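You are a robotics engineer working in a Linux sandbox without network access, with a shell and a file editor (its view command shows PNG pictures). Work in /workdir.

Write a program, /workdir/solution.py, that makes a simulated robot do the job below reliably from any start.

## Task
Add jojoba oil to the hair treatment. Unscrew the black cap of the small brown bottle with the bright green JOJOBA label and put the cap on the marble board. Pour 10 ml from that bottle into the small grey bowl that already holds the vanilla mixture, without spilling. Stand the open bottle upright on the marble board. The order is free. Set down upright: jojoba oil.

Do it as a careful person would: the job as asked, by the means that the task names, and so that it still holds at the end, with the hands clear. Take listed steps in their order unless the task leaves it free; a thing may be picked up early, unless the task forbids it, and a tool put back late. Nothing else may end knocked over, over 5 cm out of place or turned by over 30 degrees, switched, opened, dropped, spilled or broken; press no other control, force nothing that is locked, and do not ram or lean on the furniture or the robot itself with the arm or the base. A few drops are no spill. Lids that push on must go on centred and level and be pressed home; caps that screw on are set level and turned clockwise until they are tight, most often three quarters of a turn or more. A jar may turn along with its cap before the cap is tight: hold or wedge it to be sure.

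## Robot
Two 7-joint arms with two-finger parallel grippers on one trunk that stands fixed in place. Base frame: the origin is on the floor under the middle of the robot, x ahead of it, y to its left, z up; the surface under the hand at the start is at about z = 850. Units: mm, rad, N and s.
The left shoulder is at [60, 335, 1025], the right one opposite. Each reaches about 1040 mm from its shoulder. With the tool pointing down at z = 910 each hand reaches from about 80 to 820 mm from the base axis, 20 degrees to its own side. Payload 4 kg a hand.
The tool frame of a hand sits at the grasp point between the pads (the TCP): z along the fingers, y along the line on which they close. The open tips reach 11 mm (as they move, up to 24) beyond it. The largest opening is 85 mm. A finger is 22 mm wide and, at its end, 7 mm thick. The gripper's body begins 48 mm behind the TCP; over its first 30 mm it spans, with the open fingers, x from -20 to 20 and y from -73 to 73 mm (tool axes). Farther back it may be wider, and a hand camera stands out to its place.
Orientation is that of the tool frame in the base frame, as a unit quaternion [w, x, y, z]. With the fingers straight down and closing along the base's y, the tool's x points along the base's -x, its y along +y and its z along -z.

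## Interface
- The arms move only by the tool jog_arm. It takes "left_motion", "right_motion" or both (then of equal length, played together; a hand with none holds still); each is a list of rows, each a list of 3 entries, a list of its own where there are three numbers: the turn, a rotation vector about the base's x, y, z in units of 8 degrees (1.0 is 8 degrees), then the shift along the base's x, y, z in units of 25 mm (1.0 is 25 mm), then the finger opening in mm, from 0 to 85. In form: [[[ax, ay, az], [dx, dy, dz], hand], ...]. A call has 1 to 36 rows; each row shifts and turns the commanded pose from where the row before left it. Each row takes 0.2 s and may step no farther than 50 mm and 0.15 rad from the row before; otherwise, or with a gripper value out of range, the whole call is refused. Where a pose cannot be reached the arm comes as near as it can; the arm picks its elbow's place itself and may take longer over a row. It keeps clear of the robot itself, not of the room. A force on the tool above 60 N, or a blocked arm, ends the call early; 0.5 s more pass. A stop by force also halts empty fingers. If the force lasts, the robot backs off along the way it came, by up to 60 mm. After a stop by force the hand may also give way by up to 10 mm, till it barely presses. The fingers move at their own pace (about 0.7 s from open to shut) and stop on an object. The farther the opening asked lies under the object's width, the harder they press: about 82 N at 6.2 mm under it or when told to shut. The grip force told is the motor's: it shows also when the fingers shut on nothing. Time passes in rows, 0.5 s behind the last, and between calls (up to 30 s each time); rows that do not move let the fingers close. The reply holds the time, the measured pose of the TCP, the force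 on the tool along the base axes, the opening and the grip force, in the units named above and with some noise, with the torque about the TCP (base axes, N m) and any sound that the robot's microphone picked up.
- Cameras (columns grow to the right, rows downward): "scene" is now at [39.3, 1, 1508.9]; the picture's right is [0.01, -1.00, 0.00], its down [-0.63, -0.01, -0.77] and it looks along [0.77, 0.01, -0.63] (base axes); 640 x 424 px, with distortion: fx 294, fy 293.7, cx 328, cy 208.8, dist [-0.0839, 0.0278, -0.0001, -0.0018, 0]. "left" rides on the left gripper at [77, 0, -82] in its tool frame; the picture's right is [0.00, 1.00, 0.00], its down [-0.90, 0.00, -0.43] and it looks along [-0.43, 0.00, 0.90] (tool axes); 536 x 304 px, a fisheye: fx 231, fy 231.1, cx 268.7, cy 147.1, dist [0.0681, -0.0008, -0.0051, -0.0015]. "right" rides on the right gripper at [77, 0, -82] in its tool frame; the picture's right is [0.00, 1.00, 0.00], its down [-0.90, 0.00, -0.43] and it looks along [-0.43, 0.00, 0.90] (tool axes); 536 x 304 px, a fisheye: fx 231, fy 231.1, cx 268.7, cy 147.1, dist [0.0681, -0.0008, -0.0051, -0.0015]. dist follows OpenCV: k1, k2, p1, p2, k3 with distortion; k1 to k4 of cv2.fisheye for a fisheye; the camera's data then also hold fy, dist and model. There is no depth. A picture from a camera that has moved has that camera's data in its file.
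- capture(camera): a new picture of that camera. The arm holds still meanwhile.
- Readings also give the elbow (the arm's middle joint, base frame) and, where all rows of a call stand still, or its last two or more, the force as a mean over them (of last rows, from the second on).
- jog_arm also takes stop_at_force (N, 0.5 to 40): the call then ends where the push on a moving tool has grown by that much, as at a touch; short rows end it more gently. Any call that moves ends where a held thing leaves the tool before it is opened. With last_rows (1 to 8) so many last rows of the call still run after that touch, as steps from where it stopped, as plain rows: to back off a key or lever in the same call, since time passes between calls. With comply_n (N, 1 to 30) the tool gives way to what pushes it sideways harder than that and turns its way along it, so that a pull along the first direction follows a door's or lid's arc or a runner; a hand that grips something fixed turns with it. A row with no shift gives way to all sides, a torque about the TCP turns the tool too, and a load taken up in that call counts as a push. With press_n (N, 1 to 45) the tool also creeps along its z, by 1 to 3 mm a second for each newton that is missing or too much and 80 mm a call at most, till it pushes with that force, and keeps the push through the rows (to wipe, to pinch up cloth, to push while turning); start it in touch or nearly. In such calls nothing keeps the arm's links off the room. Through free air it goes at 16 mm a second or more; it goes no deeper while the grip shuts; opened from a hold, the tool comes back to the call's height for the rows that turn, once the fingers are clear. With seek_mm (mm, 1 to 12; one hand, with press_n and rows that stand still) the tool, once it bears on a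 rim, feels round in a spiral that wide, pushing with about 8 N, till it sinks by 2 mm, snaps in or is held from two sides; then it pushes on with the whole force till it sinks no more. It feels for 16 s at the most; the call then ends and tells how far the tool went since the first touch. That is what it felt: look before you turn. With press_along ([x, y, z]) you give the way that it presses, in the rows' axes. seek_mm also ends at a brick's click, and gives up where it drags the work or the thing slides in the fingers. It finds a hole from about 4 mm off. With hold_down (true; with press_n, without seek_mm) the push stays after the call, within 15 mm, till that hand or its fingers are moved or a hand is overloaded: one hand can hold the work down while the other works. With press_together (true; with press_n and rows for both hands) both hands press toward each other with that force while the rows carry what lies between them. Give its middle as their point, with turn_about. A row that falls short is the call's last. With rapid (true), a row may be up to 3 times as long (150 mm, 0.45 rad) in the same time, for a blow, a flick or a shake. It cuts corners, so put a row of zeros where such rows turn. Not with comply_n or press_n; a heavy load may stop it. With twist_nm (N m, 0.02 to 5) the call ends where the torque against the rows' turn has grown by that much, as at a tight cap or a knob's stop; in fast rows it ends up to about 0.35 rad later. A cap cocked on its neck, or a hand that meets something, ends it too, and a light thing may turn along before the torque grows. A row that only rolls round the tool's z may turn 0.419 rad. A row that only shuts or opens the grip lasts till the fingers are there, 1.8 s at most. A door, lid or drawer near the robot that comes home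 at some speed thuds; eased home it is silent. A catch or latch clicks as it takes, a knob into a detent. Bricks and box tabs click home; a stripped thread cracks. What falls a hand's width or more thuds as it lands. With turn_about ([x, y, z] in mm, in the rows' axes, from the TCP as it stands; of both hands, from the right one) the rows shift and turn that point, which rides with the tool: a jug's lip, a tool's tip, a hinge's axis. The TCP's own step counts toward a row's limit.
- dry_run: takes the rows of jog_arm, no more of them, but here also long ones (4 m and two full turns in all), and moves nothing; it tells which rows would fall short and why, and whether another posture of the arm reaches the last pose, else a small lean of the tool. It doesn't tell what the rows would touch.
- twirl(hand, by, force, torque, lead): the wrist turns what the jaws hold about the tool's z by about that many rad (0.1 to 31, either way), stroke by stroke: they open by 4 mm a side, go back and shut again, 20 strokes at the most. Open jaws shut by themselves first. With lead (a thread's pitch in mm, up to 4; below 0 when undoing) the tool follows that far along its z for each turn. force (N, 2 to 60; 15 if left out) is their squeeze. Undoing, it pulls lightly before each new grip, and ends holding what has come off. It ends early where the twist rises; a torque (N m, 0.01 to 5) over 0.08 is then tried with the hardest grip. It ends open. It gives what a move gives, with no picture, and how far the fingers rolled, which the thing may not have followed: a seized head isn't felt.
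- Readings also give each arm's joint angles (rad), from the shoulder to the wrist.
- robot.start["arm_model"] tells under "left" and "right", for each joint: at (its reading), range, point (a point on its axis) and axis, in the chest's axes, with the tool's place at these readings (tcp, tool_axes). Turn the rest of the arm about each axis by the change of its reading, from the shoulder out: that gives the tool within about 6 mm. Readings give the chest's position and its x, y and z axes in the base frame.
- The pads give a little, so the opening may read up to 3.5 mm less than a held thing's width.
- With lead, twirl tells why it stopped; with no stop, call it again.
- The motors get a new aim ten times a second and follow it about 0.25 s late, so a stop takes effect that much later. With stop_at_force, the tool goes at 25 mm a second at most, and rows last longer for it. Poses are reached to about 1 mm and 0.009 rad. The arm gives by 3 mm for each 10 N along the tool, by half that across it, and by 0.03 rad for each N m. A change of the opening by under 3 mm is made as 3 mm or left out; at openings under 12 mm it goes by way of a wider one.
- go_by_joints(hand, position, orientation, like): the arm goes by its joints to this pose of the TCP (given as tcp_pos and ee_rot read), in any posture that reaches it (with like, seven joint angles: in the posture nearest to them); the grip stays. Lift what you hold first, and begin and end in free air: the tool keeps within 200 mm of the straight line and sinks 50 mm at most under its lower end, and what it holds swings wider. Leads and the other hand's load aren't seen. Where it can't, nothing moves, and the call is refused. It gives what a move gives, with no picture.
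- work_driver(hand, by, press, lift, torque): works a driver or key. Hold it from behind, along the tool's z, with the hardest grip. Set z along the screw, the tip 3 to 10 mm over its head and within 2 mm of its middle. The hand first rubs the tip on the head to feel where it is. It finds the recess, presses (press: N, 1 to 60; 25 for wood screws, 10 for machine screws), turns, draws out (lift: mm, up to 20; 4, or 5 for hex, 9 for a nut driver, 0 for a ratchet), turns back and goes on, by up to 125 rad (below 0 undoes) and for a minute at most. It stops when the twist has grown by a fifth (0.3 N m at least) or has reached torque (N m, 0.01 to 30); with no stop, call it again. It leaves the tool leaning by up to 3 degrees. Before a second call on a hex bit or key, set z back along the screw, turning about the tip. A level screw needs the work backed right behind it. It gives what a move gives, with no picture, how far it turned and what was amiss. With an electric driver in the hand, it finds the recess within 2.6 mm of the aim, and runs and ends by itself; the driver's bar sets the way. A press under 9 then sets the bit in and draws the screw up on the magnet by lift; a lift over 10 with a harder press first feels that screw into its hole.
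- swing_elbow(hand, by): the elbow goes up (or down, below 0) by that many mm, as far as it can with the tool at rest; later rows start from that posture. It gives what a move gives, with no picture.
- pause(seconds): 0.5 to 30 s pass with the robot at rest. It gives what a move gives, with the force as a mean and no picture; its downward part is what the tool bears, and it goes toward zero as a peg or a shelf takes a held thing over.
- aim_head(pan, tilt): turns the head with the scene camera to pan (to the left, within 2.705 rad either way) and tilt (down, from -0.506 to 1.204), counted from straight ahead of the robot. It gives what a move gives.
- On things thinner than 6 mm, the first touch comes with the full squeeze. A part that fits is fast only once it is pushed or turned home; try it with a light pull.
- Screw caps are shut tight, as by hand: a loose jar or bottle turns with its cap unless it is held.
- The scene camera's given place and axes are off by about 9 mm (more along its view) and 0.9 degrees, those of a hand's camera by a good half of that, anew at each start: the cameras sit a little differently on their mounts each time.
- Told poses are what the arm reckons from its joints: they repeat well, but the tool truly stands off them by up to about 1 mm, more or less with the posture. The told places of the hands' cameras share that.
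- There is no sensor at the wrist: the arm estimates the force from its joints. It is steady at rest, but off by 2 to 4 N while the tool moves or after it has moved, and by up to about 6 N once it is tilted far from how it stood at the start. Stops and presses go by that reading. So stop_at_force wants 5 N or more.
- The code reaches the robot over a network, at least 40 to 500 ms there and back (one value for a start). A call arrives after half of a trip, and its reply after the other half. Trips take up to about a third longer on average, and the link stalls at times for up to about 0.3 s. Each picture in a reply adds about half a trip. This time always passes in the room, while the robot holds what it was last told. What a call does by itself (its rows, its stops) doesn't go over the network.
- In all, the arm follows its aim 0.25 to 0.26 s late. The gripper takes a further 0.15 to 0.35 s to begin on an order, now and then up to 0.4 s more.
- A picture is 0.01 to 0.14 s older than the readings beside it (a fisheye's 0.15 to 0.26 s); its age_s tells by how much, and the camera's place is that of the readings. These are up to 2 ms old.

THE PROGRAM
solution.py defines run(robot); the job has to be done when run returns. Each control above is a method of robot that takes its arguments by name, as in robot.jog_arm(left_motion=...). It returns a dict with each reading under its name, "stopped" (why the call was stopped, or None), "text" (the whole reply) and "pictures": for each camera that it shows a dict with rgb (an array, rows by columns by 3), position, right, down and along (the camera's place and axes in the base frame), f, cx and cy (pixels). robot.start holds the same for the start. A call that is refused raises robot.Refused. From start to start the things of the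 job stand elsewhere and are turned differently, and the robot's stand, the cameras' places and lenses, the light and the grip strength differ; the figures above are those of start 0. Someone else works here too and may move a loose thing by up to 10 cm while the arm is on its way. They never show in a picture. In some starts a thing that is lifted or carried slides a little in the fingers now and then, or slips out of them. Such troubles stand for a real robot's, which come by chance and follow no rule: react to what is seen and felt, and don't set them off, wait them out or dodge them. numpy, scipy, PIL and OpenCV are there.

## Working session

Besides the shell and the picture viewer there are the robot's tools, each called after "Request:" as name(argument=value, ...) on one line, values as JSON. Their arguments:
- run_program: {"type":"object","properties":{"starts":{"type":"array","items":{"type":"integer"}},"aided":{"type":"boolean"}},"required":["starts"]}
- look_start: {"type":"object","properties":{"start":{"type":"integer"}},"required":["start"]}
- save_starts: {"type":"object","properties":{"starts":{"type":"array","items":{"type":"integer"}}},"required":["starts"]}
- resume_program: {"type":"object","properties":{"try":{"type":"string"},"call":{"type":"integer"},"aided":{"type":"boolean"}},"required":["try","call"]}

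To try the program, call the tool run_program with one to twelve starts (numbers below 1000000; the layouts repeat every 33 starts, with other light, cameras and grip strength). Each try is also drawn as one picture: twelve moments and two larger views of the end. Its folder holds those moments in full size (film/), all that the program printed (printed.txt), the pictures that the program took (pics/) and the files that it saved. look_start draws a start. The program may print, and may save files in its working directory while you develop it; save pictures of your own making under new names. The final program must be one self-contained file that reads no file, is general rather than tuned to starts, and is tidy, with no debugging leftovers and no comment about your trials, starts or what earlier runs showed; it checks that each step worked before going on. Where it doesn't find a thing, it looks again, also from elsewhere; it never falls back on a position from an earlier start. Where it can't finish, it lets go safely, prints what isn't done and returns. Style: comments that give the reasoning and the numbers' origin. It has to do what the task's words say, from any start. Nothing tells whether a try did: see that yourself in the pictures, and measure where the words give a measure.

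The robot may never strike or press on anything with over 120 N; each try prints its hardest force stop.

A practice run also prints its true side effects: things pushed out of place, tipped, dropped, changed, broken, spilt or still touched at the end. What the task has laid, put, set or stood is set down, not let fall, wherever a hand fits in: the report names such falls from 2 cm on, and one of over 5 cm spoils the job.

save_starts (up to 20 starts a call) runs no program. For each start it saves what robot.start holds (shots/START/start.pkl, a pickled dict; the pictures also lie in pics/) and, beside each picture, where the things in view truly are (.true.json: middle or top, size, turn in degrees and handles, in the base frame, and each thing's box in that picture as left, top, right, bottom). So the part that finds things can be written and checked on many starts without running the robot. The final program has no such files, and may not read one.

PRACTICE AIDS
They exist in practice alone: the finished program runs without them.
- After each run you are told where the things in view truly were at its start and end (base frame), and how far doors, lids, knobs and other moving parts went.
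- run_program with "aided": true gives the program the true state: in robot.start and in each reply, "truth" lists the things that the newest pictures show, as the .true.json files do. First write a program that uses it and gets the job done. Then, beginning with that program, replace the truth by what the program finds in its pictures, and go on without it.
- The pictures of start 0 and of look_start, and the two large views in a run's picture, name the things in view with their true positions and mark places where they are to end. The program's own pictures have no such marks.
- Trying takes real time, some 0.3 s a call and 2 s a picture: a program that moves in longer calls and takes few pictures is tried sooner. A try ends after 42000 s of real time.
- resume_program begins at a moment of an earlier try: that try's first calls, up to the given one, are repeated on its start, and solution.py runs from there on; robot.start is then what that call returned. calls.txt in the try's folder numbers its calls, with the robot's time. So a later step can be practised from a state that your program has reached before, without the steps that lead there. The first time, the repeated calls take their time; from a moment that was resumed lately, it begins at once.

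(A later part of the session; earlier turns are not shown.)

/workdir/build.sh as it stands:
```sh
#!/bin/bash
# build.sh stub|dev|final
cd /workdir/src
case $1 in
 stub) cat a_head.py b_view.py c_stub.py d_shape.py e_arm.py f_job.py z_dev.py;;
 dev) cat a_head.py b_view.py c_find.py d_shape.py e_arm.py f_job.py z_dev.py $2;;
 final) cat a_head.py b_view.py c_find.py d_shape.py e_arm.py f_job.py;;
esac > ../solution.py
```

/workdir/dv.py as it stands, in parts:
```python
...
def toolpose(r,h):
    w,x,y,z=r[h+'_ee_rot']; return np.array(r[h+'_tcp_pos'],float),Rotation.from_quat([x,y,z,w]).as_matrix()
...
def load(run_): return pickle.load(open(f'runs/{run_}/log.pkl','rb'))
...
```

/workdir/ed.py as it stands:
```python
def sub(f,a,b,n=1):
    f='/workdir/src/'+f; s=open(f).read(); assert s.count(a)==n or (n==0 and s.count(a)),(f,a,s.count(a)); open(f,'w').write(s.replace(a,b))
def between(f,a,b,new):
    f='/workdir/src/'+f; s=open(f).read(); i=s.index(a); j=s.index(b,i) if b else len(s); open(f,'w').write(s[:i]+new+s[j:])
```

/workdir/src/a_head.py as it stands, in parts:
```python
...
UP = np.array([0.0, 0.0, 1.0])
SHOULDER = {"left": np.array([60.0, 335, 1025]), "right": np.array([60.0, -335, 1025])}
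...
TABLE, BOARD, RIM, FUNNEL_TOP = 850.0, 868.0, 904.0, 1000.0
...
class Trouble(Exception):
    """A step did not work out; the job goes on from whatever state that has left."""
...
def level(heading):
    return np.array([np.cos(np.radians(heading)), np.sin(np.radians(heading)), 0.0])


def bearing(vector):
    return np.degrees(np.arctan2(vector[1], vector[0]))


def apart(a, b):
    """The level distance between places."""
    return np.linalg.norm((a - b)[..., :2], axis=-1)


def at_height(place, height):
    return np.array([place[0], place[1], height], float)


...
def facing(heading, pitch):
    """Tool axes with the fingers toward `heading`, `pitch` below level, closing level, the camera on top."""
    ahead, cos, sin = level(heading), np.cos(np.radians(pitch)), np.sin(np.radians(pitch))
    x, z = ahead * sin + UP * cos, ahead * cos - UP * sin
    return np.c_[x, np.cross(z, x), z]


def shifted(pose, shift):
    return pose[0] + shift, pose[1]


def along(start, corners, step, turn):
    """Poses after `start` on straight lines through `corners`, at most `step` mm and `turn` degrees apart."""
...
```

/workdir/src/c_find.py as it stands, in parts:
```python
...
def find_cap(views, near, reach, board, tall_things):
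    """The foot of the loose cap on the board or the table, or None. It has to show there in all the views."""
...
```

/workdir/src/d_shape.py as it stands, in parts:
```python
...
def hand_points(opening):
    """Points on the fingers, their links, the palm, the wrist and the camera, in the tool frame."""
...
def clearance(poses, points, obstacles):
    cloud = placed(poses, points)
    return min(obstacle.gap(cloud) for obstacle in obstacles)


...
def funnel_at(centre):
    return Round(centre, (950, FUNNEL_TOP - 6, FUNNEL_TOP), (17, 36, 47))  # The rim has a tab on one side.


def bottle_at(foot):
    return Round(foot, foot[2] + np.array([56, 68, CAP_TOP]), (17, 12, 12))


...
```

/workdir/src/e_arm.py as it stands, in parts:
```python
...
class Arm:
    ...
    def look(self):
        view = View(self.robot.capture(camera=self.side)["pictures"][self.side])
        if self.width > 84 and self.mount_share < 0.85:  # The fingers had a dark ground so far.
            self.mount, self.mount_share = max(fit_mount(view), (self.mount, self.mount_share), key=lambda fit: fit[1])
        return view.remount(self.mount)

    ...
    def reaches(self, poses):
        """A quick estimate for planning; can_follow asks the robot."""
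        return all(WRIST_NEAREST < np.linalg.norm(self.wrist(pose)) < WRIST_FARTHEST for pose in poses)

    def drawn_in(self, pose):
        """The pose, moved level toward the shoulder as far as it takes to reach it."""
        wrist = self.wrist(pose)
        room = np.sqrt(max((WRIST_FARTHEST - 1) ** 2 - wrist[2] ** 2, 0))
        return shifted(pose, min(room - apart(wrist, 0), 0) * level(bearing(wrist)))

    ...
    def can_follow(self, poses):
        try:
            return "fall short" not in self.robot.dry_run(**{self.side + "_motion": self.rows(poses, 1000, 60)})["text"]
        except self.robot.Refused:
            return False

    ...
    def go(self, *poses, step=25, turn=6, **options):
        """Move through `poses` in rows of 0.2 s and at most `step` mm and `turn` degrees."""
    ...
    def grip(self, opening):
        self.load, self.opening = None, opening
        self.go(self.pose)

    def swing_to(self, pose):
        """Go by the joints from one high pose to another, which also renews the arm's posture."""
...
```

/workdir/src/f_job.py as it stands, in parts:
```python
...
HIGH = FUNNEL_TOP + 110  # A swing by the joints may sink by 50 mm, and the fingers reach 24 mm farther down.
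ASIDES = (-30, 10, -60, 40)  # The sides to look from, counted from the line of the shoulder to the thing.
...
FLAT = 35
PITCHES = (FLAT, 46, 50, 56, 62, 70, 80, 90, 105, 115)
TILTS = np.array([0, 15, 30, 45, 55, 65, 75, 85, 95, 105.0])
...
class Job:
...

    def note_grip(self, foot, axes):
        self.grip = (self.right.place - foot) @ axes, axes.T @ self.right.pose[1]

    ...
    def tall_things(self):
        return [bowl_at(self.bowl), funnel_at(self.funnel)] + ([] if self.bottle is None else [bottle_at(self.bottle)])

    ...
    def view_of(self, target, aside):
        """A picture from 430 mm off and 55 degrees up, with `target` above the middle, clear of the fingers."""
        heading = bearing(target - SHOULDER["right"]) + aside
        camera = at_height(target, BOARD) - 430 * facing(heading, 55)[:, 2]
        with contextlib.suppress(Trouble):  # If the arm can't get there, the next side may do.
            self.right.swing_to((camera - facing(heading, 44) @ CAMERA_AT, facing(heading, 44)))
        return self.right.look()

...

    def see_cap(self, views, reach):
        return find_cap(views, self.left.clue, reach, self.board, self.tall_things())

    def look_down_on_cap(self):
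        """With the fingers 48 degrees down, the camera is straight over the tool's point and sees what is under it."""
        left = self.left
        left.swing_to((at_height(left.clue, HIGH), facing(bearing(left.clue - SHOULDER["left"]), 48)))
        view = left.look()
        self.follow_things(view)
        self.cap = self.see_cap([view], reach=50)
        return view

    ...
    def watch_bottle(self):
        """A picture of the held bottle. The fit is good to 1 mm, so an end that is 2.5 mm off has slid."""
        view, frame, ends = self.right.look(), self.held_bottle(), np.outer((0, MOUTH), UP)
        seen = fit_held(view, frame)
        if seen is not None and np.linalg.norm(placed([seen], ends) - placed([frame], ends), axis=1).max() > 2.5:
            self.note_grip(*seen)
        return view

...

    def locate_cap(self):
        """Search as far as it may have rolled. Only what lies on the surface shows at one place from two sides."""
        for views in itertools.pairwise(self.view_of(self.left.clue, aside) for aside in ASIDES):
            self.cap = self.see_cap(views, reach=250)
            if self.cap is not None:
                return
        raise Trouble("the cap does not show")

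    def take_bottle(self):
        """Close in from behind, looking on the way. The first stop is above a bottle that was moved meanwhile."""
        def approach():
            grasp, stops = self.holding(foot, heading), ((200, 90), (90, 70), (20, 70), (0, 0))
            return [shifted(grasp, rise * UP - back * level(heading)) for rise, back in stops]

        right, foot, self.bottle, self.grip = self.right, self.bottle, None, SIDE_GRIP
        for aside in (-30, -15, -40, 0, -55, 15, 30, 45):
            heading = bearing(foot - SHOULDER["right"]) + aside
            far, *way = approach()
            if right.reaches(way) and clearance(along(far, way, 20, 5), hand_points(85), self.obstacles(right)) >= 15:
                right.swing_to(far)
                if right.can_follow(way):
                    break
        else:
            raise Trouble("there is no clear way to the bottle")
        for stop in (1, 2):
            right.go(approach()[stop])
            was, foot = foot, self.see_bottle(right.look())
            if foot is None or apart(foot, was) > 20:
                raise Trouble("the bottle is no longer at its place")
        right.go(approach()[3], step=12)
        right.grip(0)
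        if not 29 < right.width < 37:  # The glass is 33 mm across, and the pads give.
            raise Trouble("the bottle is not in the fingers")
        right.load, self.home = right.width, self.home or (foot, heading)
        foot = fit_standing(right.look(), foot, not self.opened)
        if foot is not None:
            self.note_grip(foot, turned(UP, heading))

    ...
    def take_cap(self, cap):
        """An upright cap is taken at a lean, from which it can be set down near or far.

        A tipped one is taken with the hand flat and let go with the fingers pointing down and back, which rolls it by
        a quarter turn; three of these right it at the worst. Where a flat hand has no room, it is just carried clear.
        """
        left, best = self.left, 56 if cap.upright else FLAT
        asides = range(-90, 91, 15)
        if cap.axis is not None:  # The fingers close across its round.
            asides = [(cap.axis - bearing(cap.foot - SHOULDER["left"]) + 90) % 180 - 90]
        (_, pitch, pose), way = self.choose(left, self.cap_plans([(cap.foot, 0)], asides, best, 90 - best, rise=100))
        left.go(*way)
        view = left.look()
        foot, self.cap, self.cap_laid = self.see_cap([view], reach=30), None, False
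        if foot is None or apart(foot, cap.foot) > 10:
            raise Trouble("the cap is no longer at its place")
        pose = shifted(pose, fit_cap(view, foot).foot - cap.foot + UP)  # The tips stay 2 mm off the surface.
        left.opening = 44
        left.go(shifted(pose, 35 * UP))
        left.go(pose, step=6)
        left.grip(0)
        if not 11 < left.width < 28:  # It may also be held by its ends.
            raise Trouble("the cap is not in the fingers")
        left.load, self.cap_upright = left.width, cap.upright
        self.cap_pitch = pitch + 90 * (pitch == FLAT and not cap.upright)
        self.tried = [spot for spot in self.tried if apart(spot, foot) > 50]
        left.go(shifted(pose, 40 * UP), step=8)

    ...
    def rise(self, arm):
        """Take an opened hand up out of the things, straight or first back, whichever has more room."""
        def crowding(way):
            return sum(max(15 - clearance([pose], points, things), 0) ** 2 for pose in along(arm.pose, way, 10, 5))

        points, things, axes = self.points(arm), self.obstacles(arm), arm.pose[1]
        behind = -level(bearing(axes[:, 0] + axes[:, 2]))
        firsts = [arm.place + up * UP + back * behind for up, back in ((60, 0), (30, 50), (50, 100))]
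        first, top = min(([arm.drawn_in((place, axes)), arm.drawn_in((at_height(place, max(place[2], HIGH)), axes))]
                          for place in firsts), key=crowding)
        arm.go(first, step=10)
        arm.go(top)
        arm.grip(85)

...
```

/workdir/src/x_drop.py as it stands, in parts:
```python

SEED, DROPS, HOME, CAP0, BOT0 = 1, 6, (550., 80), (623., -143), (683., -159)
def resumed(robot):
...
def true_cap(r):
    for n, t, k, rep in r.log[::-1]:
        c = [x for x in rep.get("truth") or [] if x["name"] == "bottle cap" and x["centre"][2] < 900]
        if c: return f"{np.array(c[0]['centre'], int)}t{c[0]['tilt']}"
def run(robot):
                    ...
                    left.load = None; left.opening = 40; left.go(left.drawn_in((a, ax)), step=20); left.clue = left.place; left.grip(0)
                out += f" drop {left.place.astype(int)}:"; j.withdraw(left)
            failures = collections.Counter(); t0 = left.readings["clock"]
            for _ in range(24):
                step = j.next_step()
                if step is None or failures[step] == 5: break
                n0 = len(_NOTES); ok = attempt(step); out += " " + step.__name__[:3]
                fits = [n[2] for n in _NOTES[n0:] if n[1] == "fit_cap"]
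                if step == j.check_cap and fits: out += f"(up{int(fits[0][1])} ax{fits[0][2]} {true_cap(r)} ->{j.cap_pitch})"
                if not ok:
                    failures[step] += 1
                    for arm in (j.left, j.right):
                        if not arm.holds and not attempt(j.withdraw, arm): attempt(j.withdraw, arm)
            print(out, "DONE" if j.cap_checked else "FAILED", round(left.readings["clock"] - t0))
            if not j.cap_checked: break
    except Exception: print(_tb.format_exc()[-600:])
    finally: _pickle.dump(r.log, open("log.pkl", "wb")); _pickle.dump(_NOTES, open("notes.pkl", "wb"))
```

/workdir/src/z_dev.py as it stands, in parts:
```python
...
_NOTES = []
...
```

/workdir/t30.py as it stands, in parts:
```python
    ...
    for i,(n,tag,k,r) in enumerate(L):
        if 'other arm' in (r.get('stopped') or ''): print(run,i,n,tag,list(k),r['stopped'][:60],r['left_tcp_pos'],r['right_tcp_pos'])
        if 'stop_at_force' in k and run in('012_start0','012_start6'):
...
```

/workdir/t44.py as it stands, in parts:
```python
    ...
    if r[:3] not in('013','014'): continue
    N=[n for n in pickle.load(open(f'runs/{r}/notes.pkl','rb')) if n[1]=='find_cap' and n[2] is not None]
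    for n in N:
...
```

```bash
cd /workdir && python - <<'EOF'
from ed import *
sub('f_job.py','''        behind = -level(bearing(axes[:, 0] + axes[:, 2]))
        firsts = [arm.place + up * UP + back * behind for up, back in ((60, 0), (30, 50), (50, 100))]
''','''        heading = bearing(axes[:, 0] + axes[:, 2])
        if arm is self.left and axes[2, 0] < 0:  # Rising with the fingers pointing back, the wrist would meet its stop.
            axes = facing(heading, 90)
        firsts = [arm.place + up * UP - back * level(heading) for up, back in ((60, 0), (30, 50), (50, 100))]
''')
sub('f_job.py','90, 105, 115)','90, 105, 115, 123)')
between('f_job.py','    def locate_cap(self):','    def take_bottle(self):','''    def locate_cap(self):
        """It can roll half a metre. Only what lies on the surface shows at one place from two sides."""
        for shift in ((0, 0, 0), (-80, 330, 0), (-80, -330, 0)):
            near = self.left.clue + shift
            for views in itertools.pairwise(self.view_of(near, aside) for aside in ASIDES):
                self.cap = find_cap(views, near, 300, self.board, self.tall_things())
                if self.cap is not None:
                    return
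        raise Trouble("the cap does not show")

''')
sub('f_job.py','''    def see_cap(self, views, reach):
        return find_cap(views, self.left.clue, reach, self.board, self.tall_things())
''','''    def see_cap(self, views, near, reach):
        return find_cap(views, near, reach, self.board, self.tall_things())
''')
sub('f_job.py','self.cap = find_cap(views, near, 300, self.board, self.tall_things())','self.cap = self.see_cap(views, near, reach=300)')
sub('f_job.py','self.see_cap([view], reach=50)','self.see_cap([view], left.clue, reach=50)')
sub('f_job.py','self.see_cap([view], reach=30)','self.see_cap([view], cap.foot, reach=30)')
sub('f_job.py','''        a quarter turn; three of these right it at the worst. Where a flat hand has no room, it is just carried clear.
        """
        left, best = self.left, 56 if cap.upright else FLAT
''','''        a quarter turn; three of these right it at the worst. That is done where the bottle stood, as there is room.
        Elsewhere the cap is taken from above.
        """
        left = self.left
        best = 90 if apart(cap.foot, self.home[0]) > 170 else 56 if cap.upright else FLAT
''')
sub('f_job.py','asides, best, 90 - best, rise=100))','asides, best, within=55, rise=100))')
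sub('x_drop.py','SEED, DROPS, HOME, CAP0, BOT0 = 1, 6,','SEED, DROPS, HOME, CAP0, BOT0 = 1, 7,')
sub('x_drop.py','''out += f"(up{int(fits[0][1])} ax{fits[0][2]} {true_cap(r)} ->{j.cap_pitch})"''','''out += f"({'U' if fits[0][1] else 'D' if fits[0][2] is None else 'S'} {true_cap(r)}>{j.cap_pitch})"
                if step == j.put_cap: out += str([n[2][1][1] for n in _NOTES[n0:] if n[1] == "choose"])''')
sub('x_drop.py','''f"{np.array(c[0]['centre'], int)}t{c[0]['tilt']}"''','''f"{c[0]['centre'][0]:.0f},{c[0]['centre'][1]:.0f} t{c[0]['tilt']}"''')
EOF
./build.sh dev x_drop.py && python -c "import solution"
```

```text
(no output)
```

Request:
resume_program(try="018_start51", call=97, aided=true)

```text
start 51: the program ran to its end; ended at 1682 s after 774 calls; force stops 0; side effects: none; picture: runs/021_start51/film.png
truly, at the start (base frame, mm): jojoba oil bottle middle [550.0, 80.0, 891.0], turned -90.0 degrees; marble board middle [687.0, -234.0, 859.0], turned 7.0 degrees; small mixing bowl middle [698.0, -286.0, 886.0], turned 7.0 degrees; bottle cap middle [550.0, 80.0, 928.0], turned -90.0 degrees
truly, at the end (base frame, mm): jojoba oil bottle middle [683.0, -159.0, 909.0], turned -86.0 degrees; marble board middle [687.0, -234.0, 859.0], turned 7.0 degrees; small mixing bowl middle [698.0, -286.0, 886.0], turned 7.0 degrees; bottle cap middle [725.0, 340.0, 940.0], turned -72.0 degrees; bottle cap middle [599.0, -179.0, 875.0], turned -89.0 degrees; vanilla extract bottle middle [725.0, 340.0, 897.0], turned -72.0 degrees; bottle cap middle [745.0, 515.0, 925.0], turned -65.0 degrees; funnel middle [804.0, -312.0, 963.0], turned -3.0 degrees; bottle cap middle [780.0, 430.0, 925.0], turned -78.0 degrees; teaspoon measure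 middle [708.0, -535.0, 852.0], turned -8.0 degrees; right table drawer middle [558.0, -450.0, 751.0], slid to 0.0 (shut 0.0, open 320.0); left table drawer middle [559.0, 250.0, 751.0], slid to 0.0 (shut 0.0, open 320.0); half-teaspoon measure middle [704.0, -587.0, 852.0], turned -2.0 degrees; peppermint oil bottle middle [745.0, 515.0, 889.0], turned -65.0 degrees; rosemary oil bottle middle [780.0, 430.0, 889.0], turned -78.0 degrees
truly, parts that move: right table drawer slides from 0 (shut) to 320 (open) mm: 0 at the start, 0 to 0 on the way, 0 at the end; left table drawer slides from 0 (shut) to 320 (open) mm: 0 at the start, 0 to 0 on the way, 0 at the end; left bulb wall of the serum bottle slides from 0 (shut) to 4 (open) mm: -0 at the start, -0 to -0 on the way, -0 at the end; right bulb wall of the serum bottle slides from 0 (shut) to 4 (open) mm: -0 at the start, -0 to -0 on the way, -0 at the end; right bulb wall of the blue bottle slides from 0 (shut) to 4 (open) mm: -0 at the start, -0 to -0 on the way, -0 at the end; left bulb wall of the blue bottle slides from 0 (shut) to 4 (open) mm: -0 at the start, -0 to -0 on the way, -0 at the end
check_cap: what the left hand held has slipped out
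put_cap: what the left hand held has slipped out
check_cap: what the left hand held has slipped out
0 loc che(D 579,49 t180>125) put[115] che(S 546,82 t92>125) put[115] che(U 530,97 t0>56) che(U 530,97 t1>56) put[56] che(D 588,-2 t180>125) put[115] che(S 547,85 t91>125) put[115] che(U 604,50 t180>56) loc che(D 604,49 t180>125) put[115] che(S 545,78 t91>125) put[115] che(U 544,79 t0>56) put[56] che(U 601,-177 t0>56) DONE 421
1 drop [587 -34 937]: loc che(U 539,28 t0>56) put[56] che(U 598,-176 t0>56) DONE 64
2 drop [ 619 -131  954]: che(U 616,-99 t0>80) put[80] che(U 599,-176 t0>80) DONE 49
put_cap: what the left hand held has slipped out
3 drop [ 610 -104  962]: che(D 610,-76 t179>90) put[90] che(D 550,79 t179>125) put[115] che(D 563,79 t180>125) put[115] che(S 546,82 t91>125) put[115] che(U 550,84 t0>56) put[56] che(U 599,-176 t0>56) DONE 208
put_cap: what the left hand held has slipped out
4 drop [551  73 962]: loc che(D 484,120 t180>125) put[115] che(U 526,78 t0>56) put[56] che(U 600,-176 t0>56) DONE 99
5 drop [573   6 948]: che(D 584,20 t179>125) put[115] che(S 546,81 t91>125) put[115] che(U 548,79 t0>56) put[56] che(U 599,-176 t0>56) DONE 132
put_cap: what the left hand held has slipped out
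6 drop [582 -21 954]: loc che(D 630,-70 t180>62) put[62] che(S 602,-13 t91>125) put[115] che(D 547,80 t179>125) put[115] che(S 551,92 t91>125) put[115] che(U 547,81 t0>56) put[56] che(U 599,-179 t0>56) DONE 222
```

```bash
cd /workdir && cat > t48.py <<'EOF'
from dv import *
import sys
for r in [r for r in sorted(os.listdir('runs')) if r[:3] in sys.argv[1:]]:
    try: N=pickle.load(open(f'runs/{r}/notes.pkl','rb'))
    except Exception: continue
    L=load(r); out=r[-3:]; g0=None; last=None
    for n in N:
        if n[1]=='note_grip':
            g=n[2]; tag=L[n[0]-1][1].split('>'); 
            last=[x[3] for x in L[:n[0]] if 'right_tcp_pos' in x[3]][-1]; R=toolpose(last,'right')[1]
            tilt=lambda g:np.degrees(np.arccos((R@g[1].T)[2,2]))
            if g0 is not None:
                foot=lambda g:-g[1].T@g[0]; rv=Rotation.from_matrix(g[1].T@g0[1]).as_rotvec(degrees=True)
                out+=f" |{tag[-2][:5] if tag[-2]!='tilt_to' else tag[-3][:5]} {tilt(g0):.1f}>{tilt(g):.1f} d{np.round(foot(g)-foot(g0)).astype(int).tolist()} r{rv[1]:.1f}".replace(', ',',')
            g0=g
    print(out)
EOF
python t48.py 013 014; cat exp5.py | tail -40
```

```text
t33 |pour 0.1>7.5 d[-2,-2,1] r-7.4 |pour 0.3>5.4 d[-7,2,2] r-5.6 |sight 44.5>40.7 d[10,0,-4] r12.8
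t46 |pour 0.0>0.1 d[4,-1,-1] r-0.0 |pour 0.2>0.2 d[-5,1,1] r-0.1
t47 |pour 0.2>1.0 d[2,1,0] r0.8 |dose 55.1>55.9 d[-2,-1,0] r-1.8 |pour 0.4>1.5 d[2,1,-1] r1.1
t48 |sight 44.9>45.5 d[-2,0,-2] r-0.8
t49
t50 |put_b 0.1>0.3 d[-1,0,-5] r0.4
t51 |dose 80.7>81.0 d[-2,0,1] r-0.9 |put_b 0.1>1.0 d[3,1,-1] r1.1
t52 |dose 78.6>79.5 d[-2,1,1] r-1.6 |dose 81.5>80.9 d[1,0,-1] r1.3
t53 |dose 80.4>81.1 d[-2,-1,-1] r-2.6 |dose 55.0>54.1 d[2,0,2] r2.6
t54 |dose 80.6>81.2 d[-2,0,1] r-1.4 |put_b 0.2>1.7 d[3,0,0] r1.9
t55 |sight 44.9>44.1 d[-1,0,-1] r0.9 |pour 0.4>0.2 d[-3,0,-2] r-0.5
t56
    b.cap('right','pre')
    b.move('right',p,step=12)
    b.move('right',grip=0)
    b.cap('right','held')
    b.move('left',J+[0,0,230],toolR(az+100,90,False))
    b.move('left',J+[0,0,200],toolR(az+130,90,False),grip=40)
    b.move('left',J+[0,0,95],step=15)
    for k in range(10):
        r=b.call('twirl',hand='left',by=-1.75,lead=-3,force=30,torque=1.5); b.cmd['left']=b.pose('left'); p,R=b.cmd['left']
        print('   ',p,np.degrees(np.arctan2(-R[1,0],-R[0,0])).round(),jq(b,'left'),r['left_gripper_width'],r['text'].split('\n')[-3:],b.pose('right')[0])
        if r['stopped'] and 'come off' in r['stopped']: break
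        b.move('left',grip=34,quiet=True)
        b.move('left',R=toolR(az+130,90,False),turn=0.4,quiet=True)
    b.grip['left']=0
    b.cap('right','off')
    b.move('left',b.cmd['left'][0]+70*UP,step=10)
    b.cap('right','open')
def run(robot):
    b=B(robot)
    try:
        J=np.array(thing(robot.start,'jojoba oil bottle')[0]['centre'][:2]+[850.])
        W=np.array(thing(robot.start,'small mixing bowl')[0]['centre'][:2]+[868.])
        S=J+[225,-830,18]
        b.move('left',[450,300,1150],toolR(30,90,False))
        R=toolR(-5,90,False)
        b.move('right',W+200*UP,R); b.cap('right','bowl')
        W=np.array(thing(b.log[-1][3],'small mixing bowl')[0]['centre'][:2]+[868.])
        b.move('right',W+200*UP,R)
        b.move('right',W+36*UP,step=15); b.move('right',grip=70)
        b.move('right',W+210*UP,step=8)
        S=np.array([J[0]+190,J[1]-825,868]); 
        b.move('right',S+210*UP,toolR(-25,90,False),step=12)
        b.move('right',S+45*UP,step=10); b.move('right',S+36*UP,step=2); b.move('right',grip=85)
        b.move('right',S+150*UP); b.cap('right','scale')
        b.move('right',[400,-200,1150],toolR(0,90,False))
        b.cap('scene')
        J=np.array(thing(b.log[-1][3],'jojoba oil bottle')[0]['centre'][:2]+[850.])
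        open_bottle(b,J)
        b.move('left',J+[100,100,150],toolR(180,90,False)); b.move('left',J+[100,100,26],step=15); b.move('left',grip=50); b.move('left',J+[100,100,300])
    finally: b.save()
```

```bash
cd /workdir && python - <<'EOF'
from ed import *
sub('f_job.py','The fit is good to 1 mm, so an end that is 2.5 mm off has slid.','The fit strays by up to 3 mm at the ends, so from 4 mm on it has slid.')
sub('f_job.py','axis=1).max() > 2.5:','axis=1).max() > 4:')
EOF
cat > src/x_weigh.py <<'EOF'

def epilogue(robot, job):
    right = job.right; W = at_height(job.bowl, RIM); S = at_height(job.home[0] + (185, -815, 0), RIM)
    things = [job.board, funnel_at(job.funnel), bottle_at(job.bottle)]; plans = []
    for pitch in (90, 80, 70, 60, 50, 42):
        put = S, facing(bearing(S - SHOULDER["right"]), pitch)
        if not right.reaches([put, shifted(put, 60 * UP)]): continue
        for aside in range(-90, 91, 10):
            pose = W, facing(bearing(W - SHOULDER["right"]) + aside, pitch); way = [right.drawn_in(shifted(pose, 150 * UP)), shifted(pose, 50 * UP), pose]
            if right.reaches(way[1:]):
                room = clearance(along(way[0], way[1:], 15, 5), hand_points(85), things[1:])
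                plans.append((min(room, 15) - 0.05 * abs(aside) + 0.05 * pitch, way, put))
    for _, way, put in sorted(plans, key=lambda p: -p[0])[:8]:
        right.swing_to((at_height(way[0][0], HIGH), way[0][1]))
        if right.can_follow(way): break
    right.go(*way, step=15); right.grip(69); right.go(way[1], way[0], step=8)
    right.go(right.drawn_in(shifted(put, 150 * UP)), shifted(put, 50 * UP), step=12, turn=3); right.go(shifted(put, -4 * UP), step=2, stop_at_force=6); right.grip(85)
    right.go(shifted(put, 50 * UP)); robot.pause(seconds=2)
    right.go(right.drawn_in((S + (-120, 20, 130), facing(-15, 45)))); right.look()
EOF
./build.sh dev x_weigh.py && python -c "import solution"
```

```text
(no output)
```

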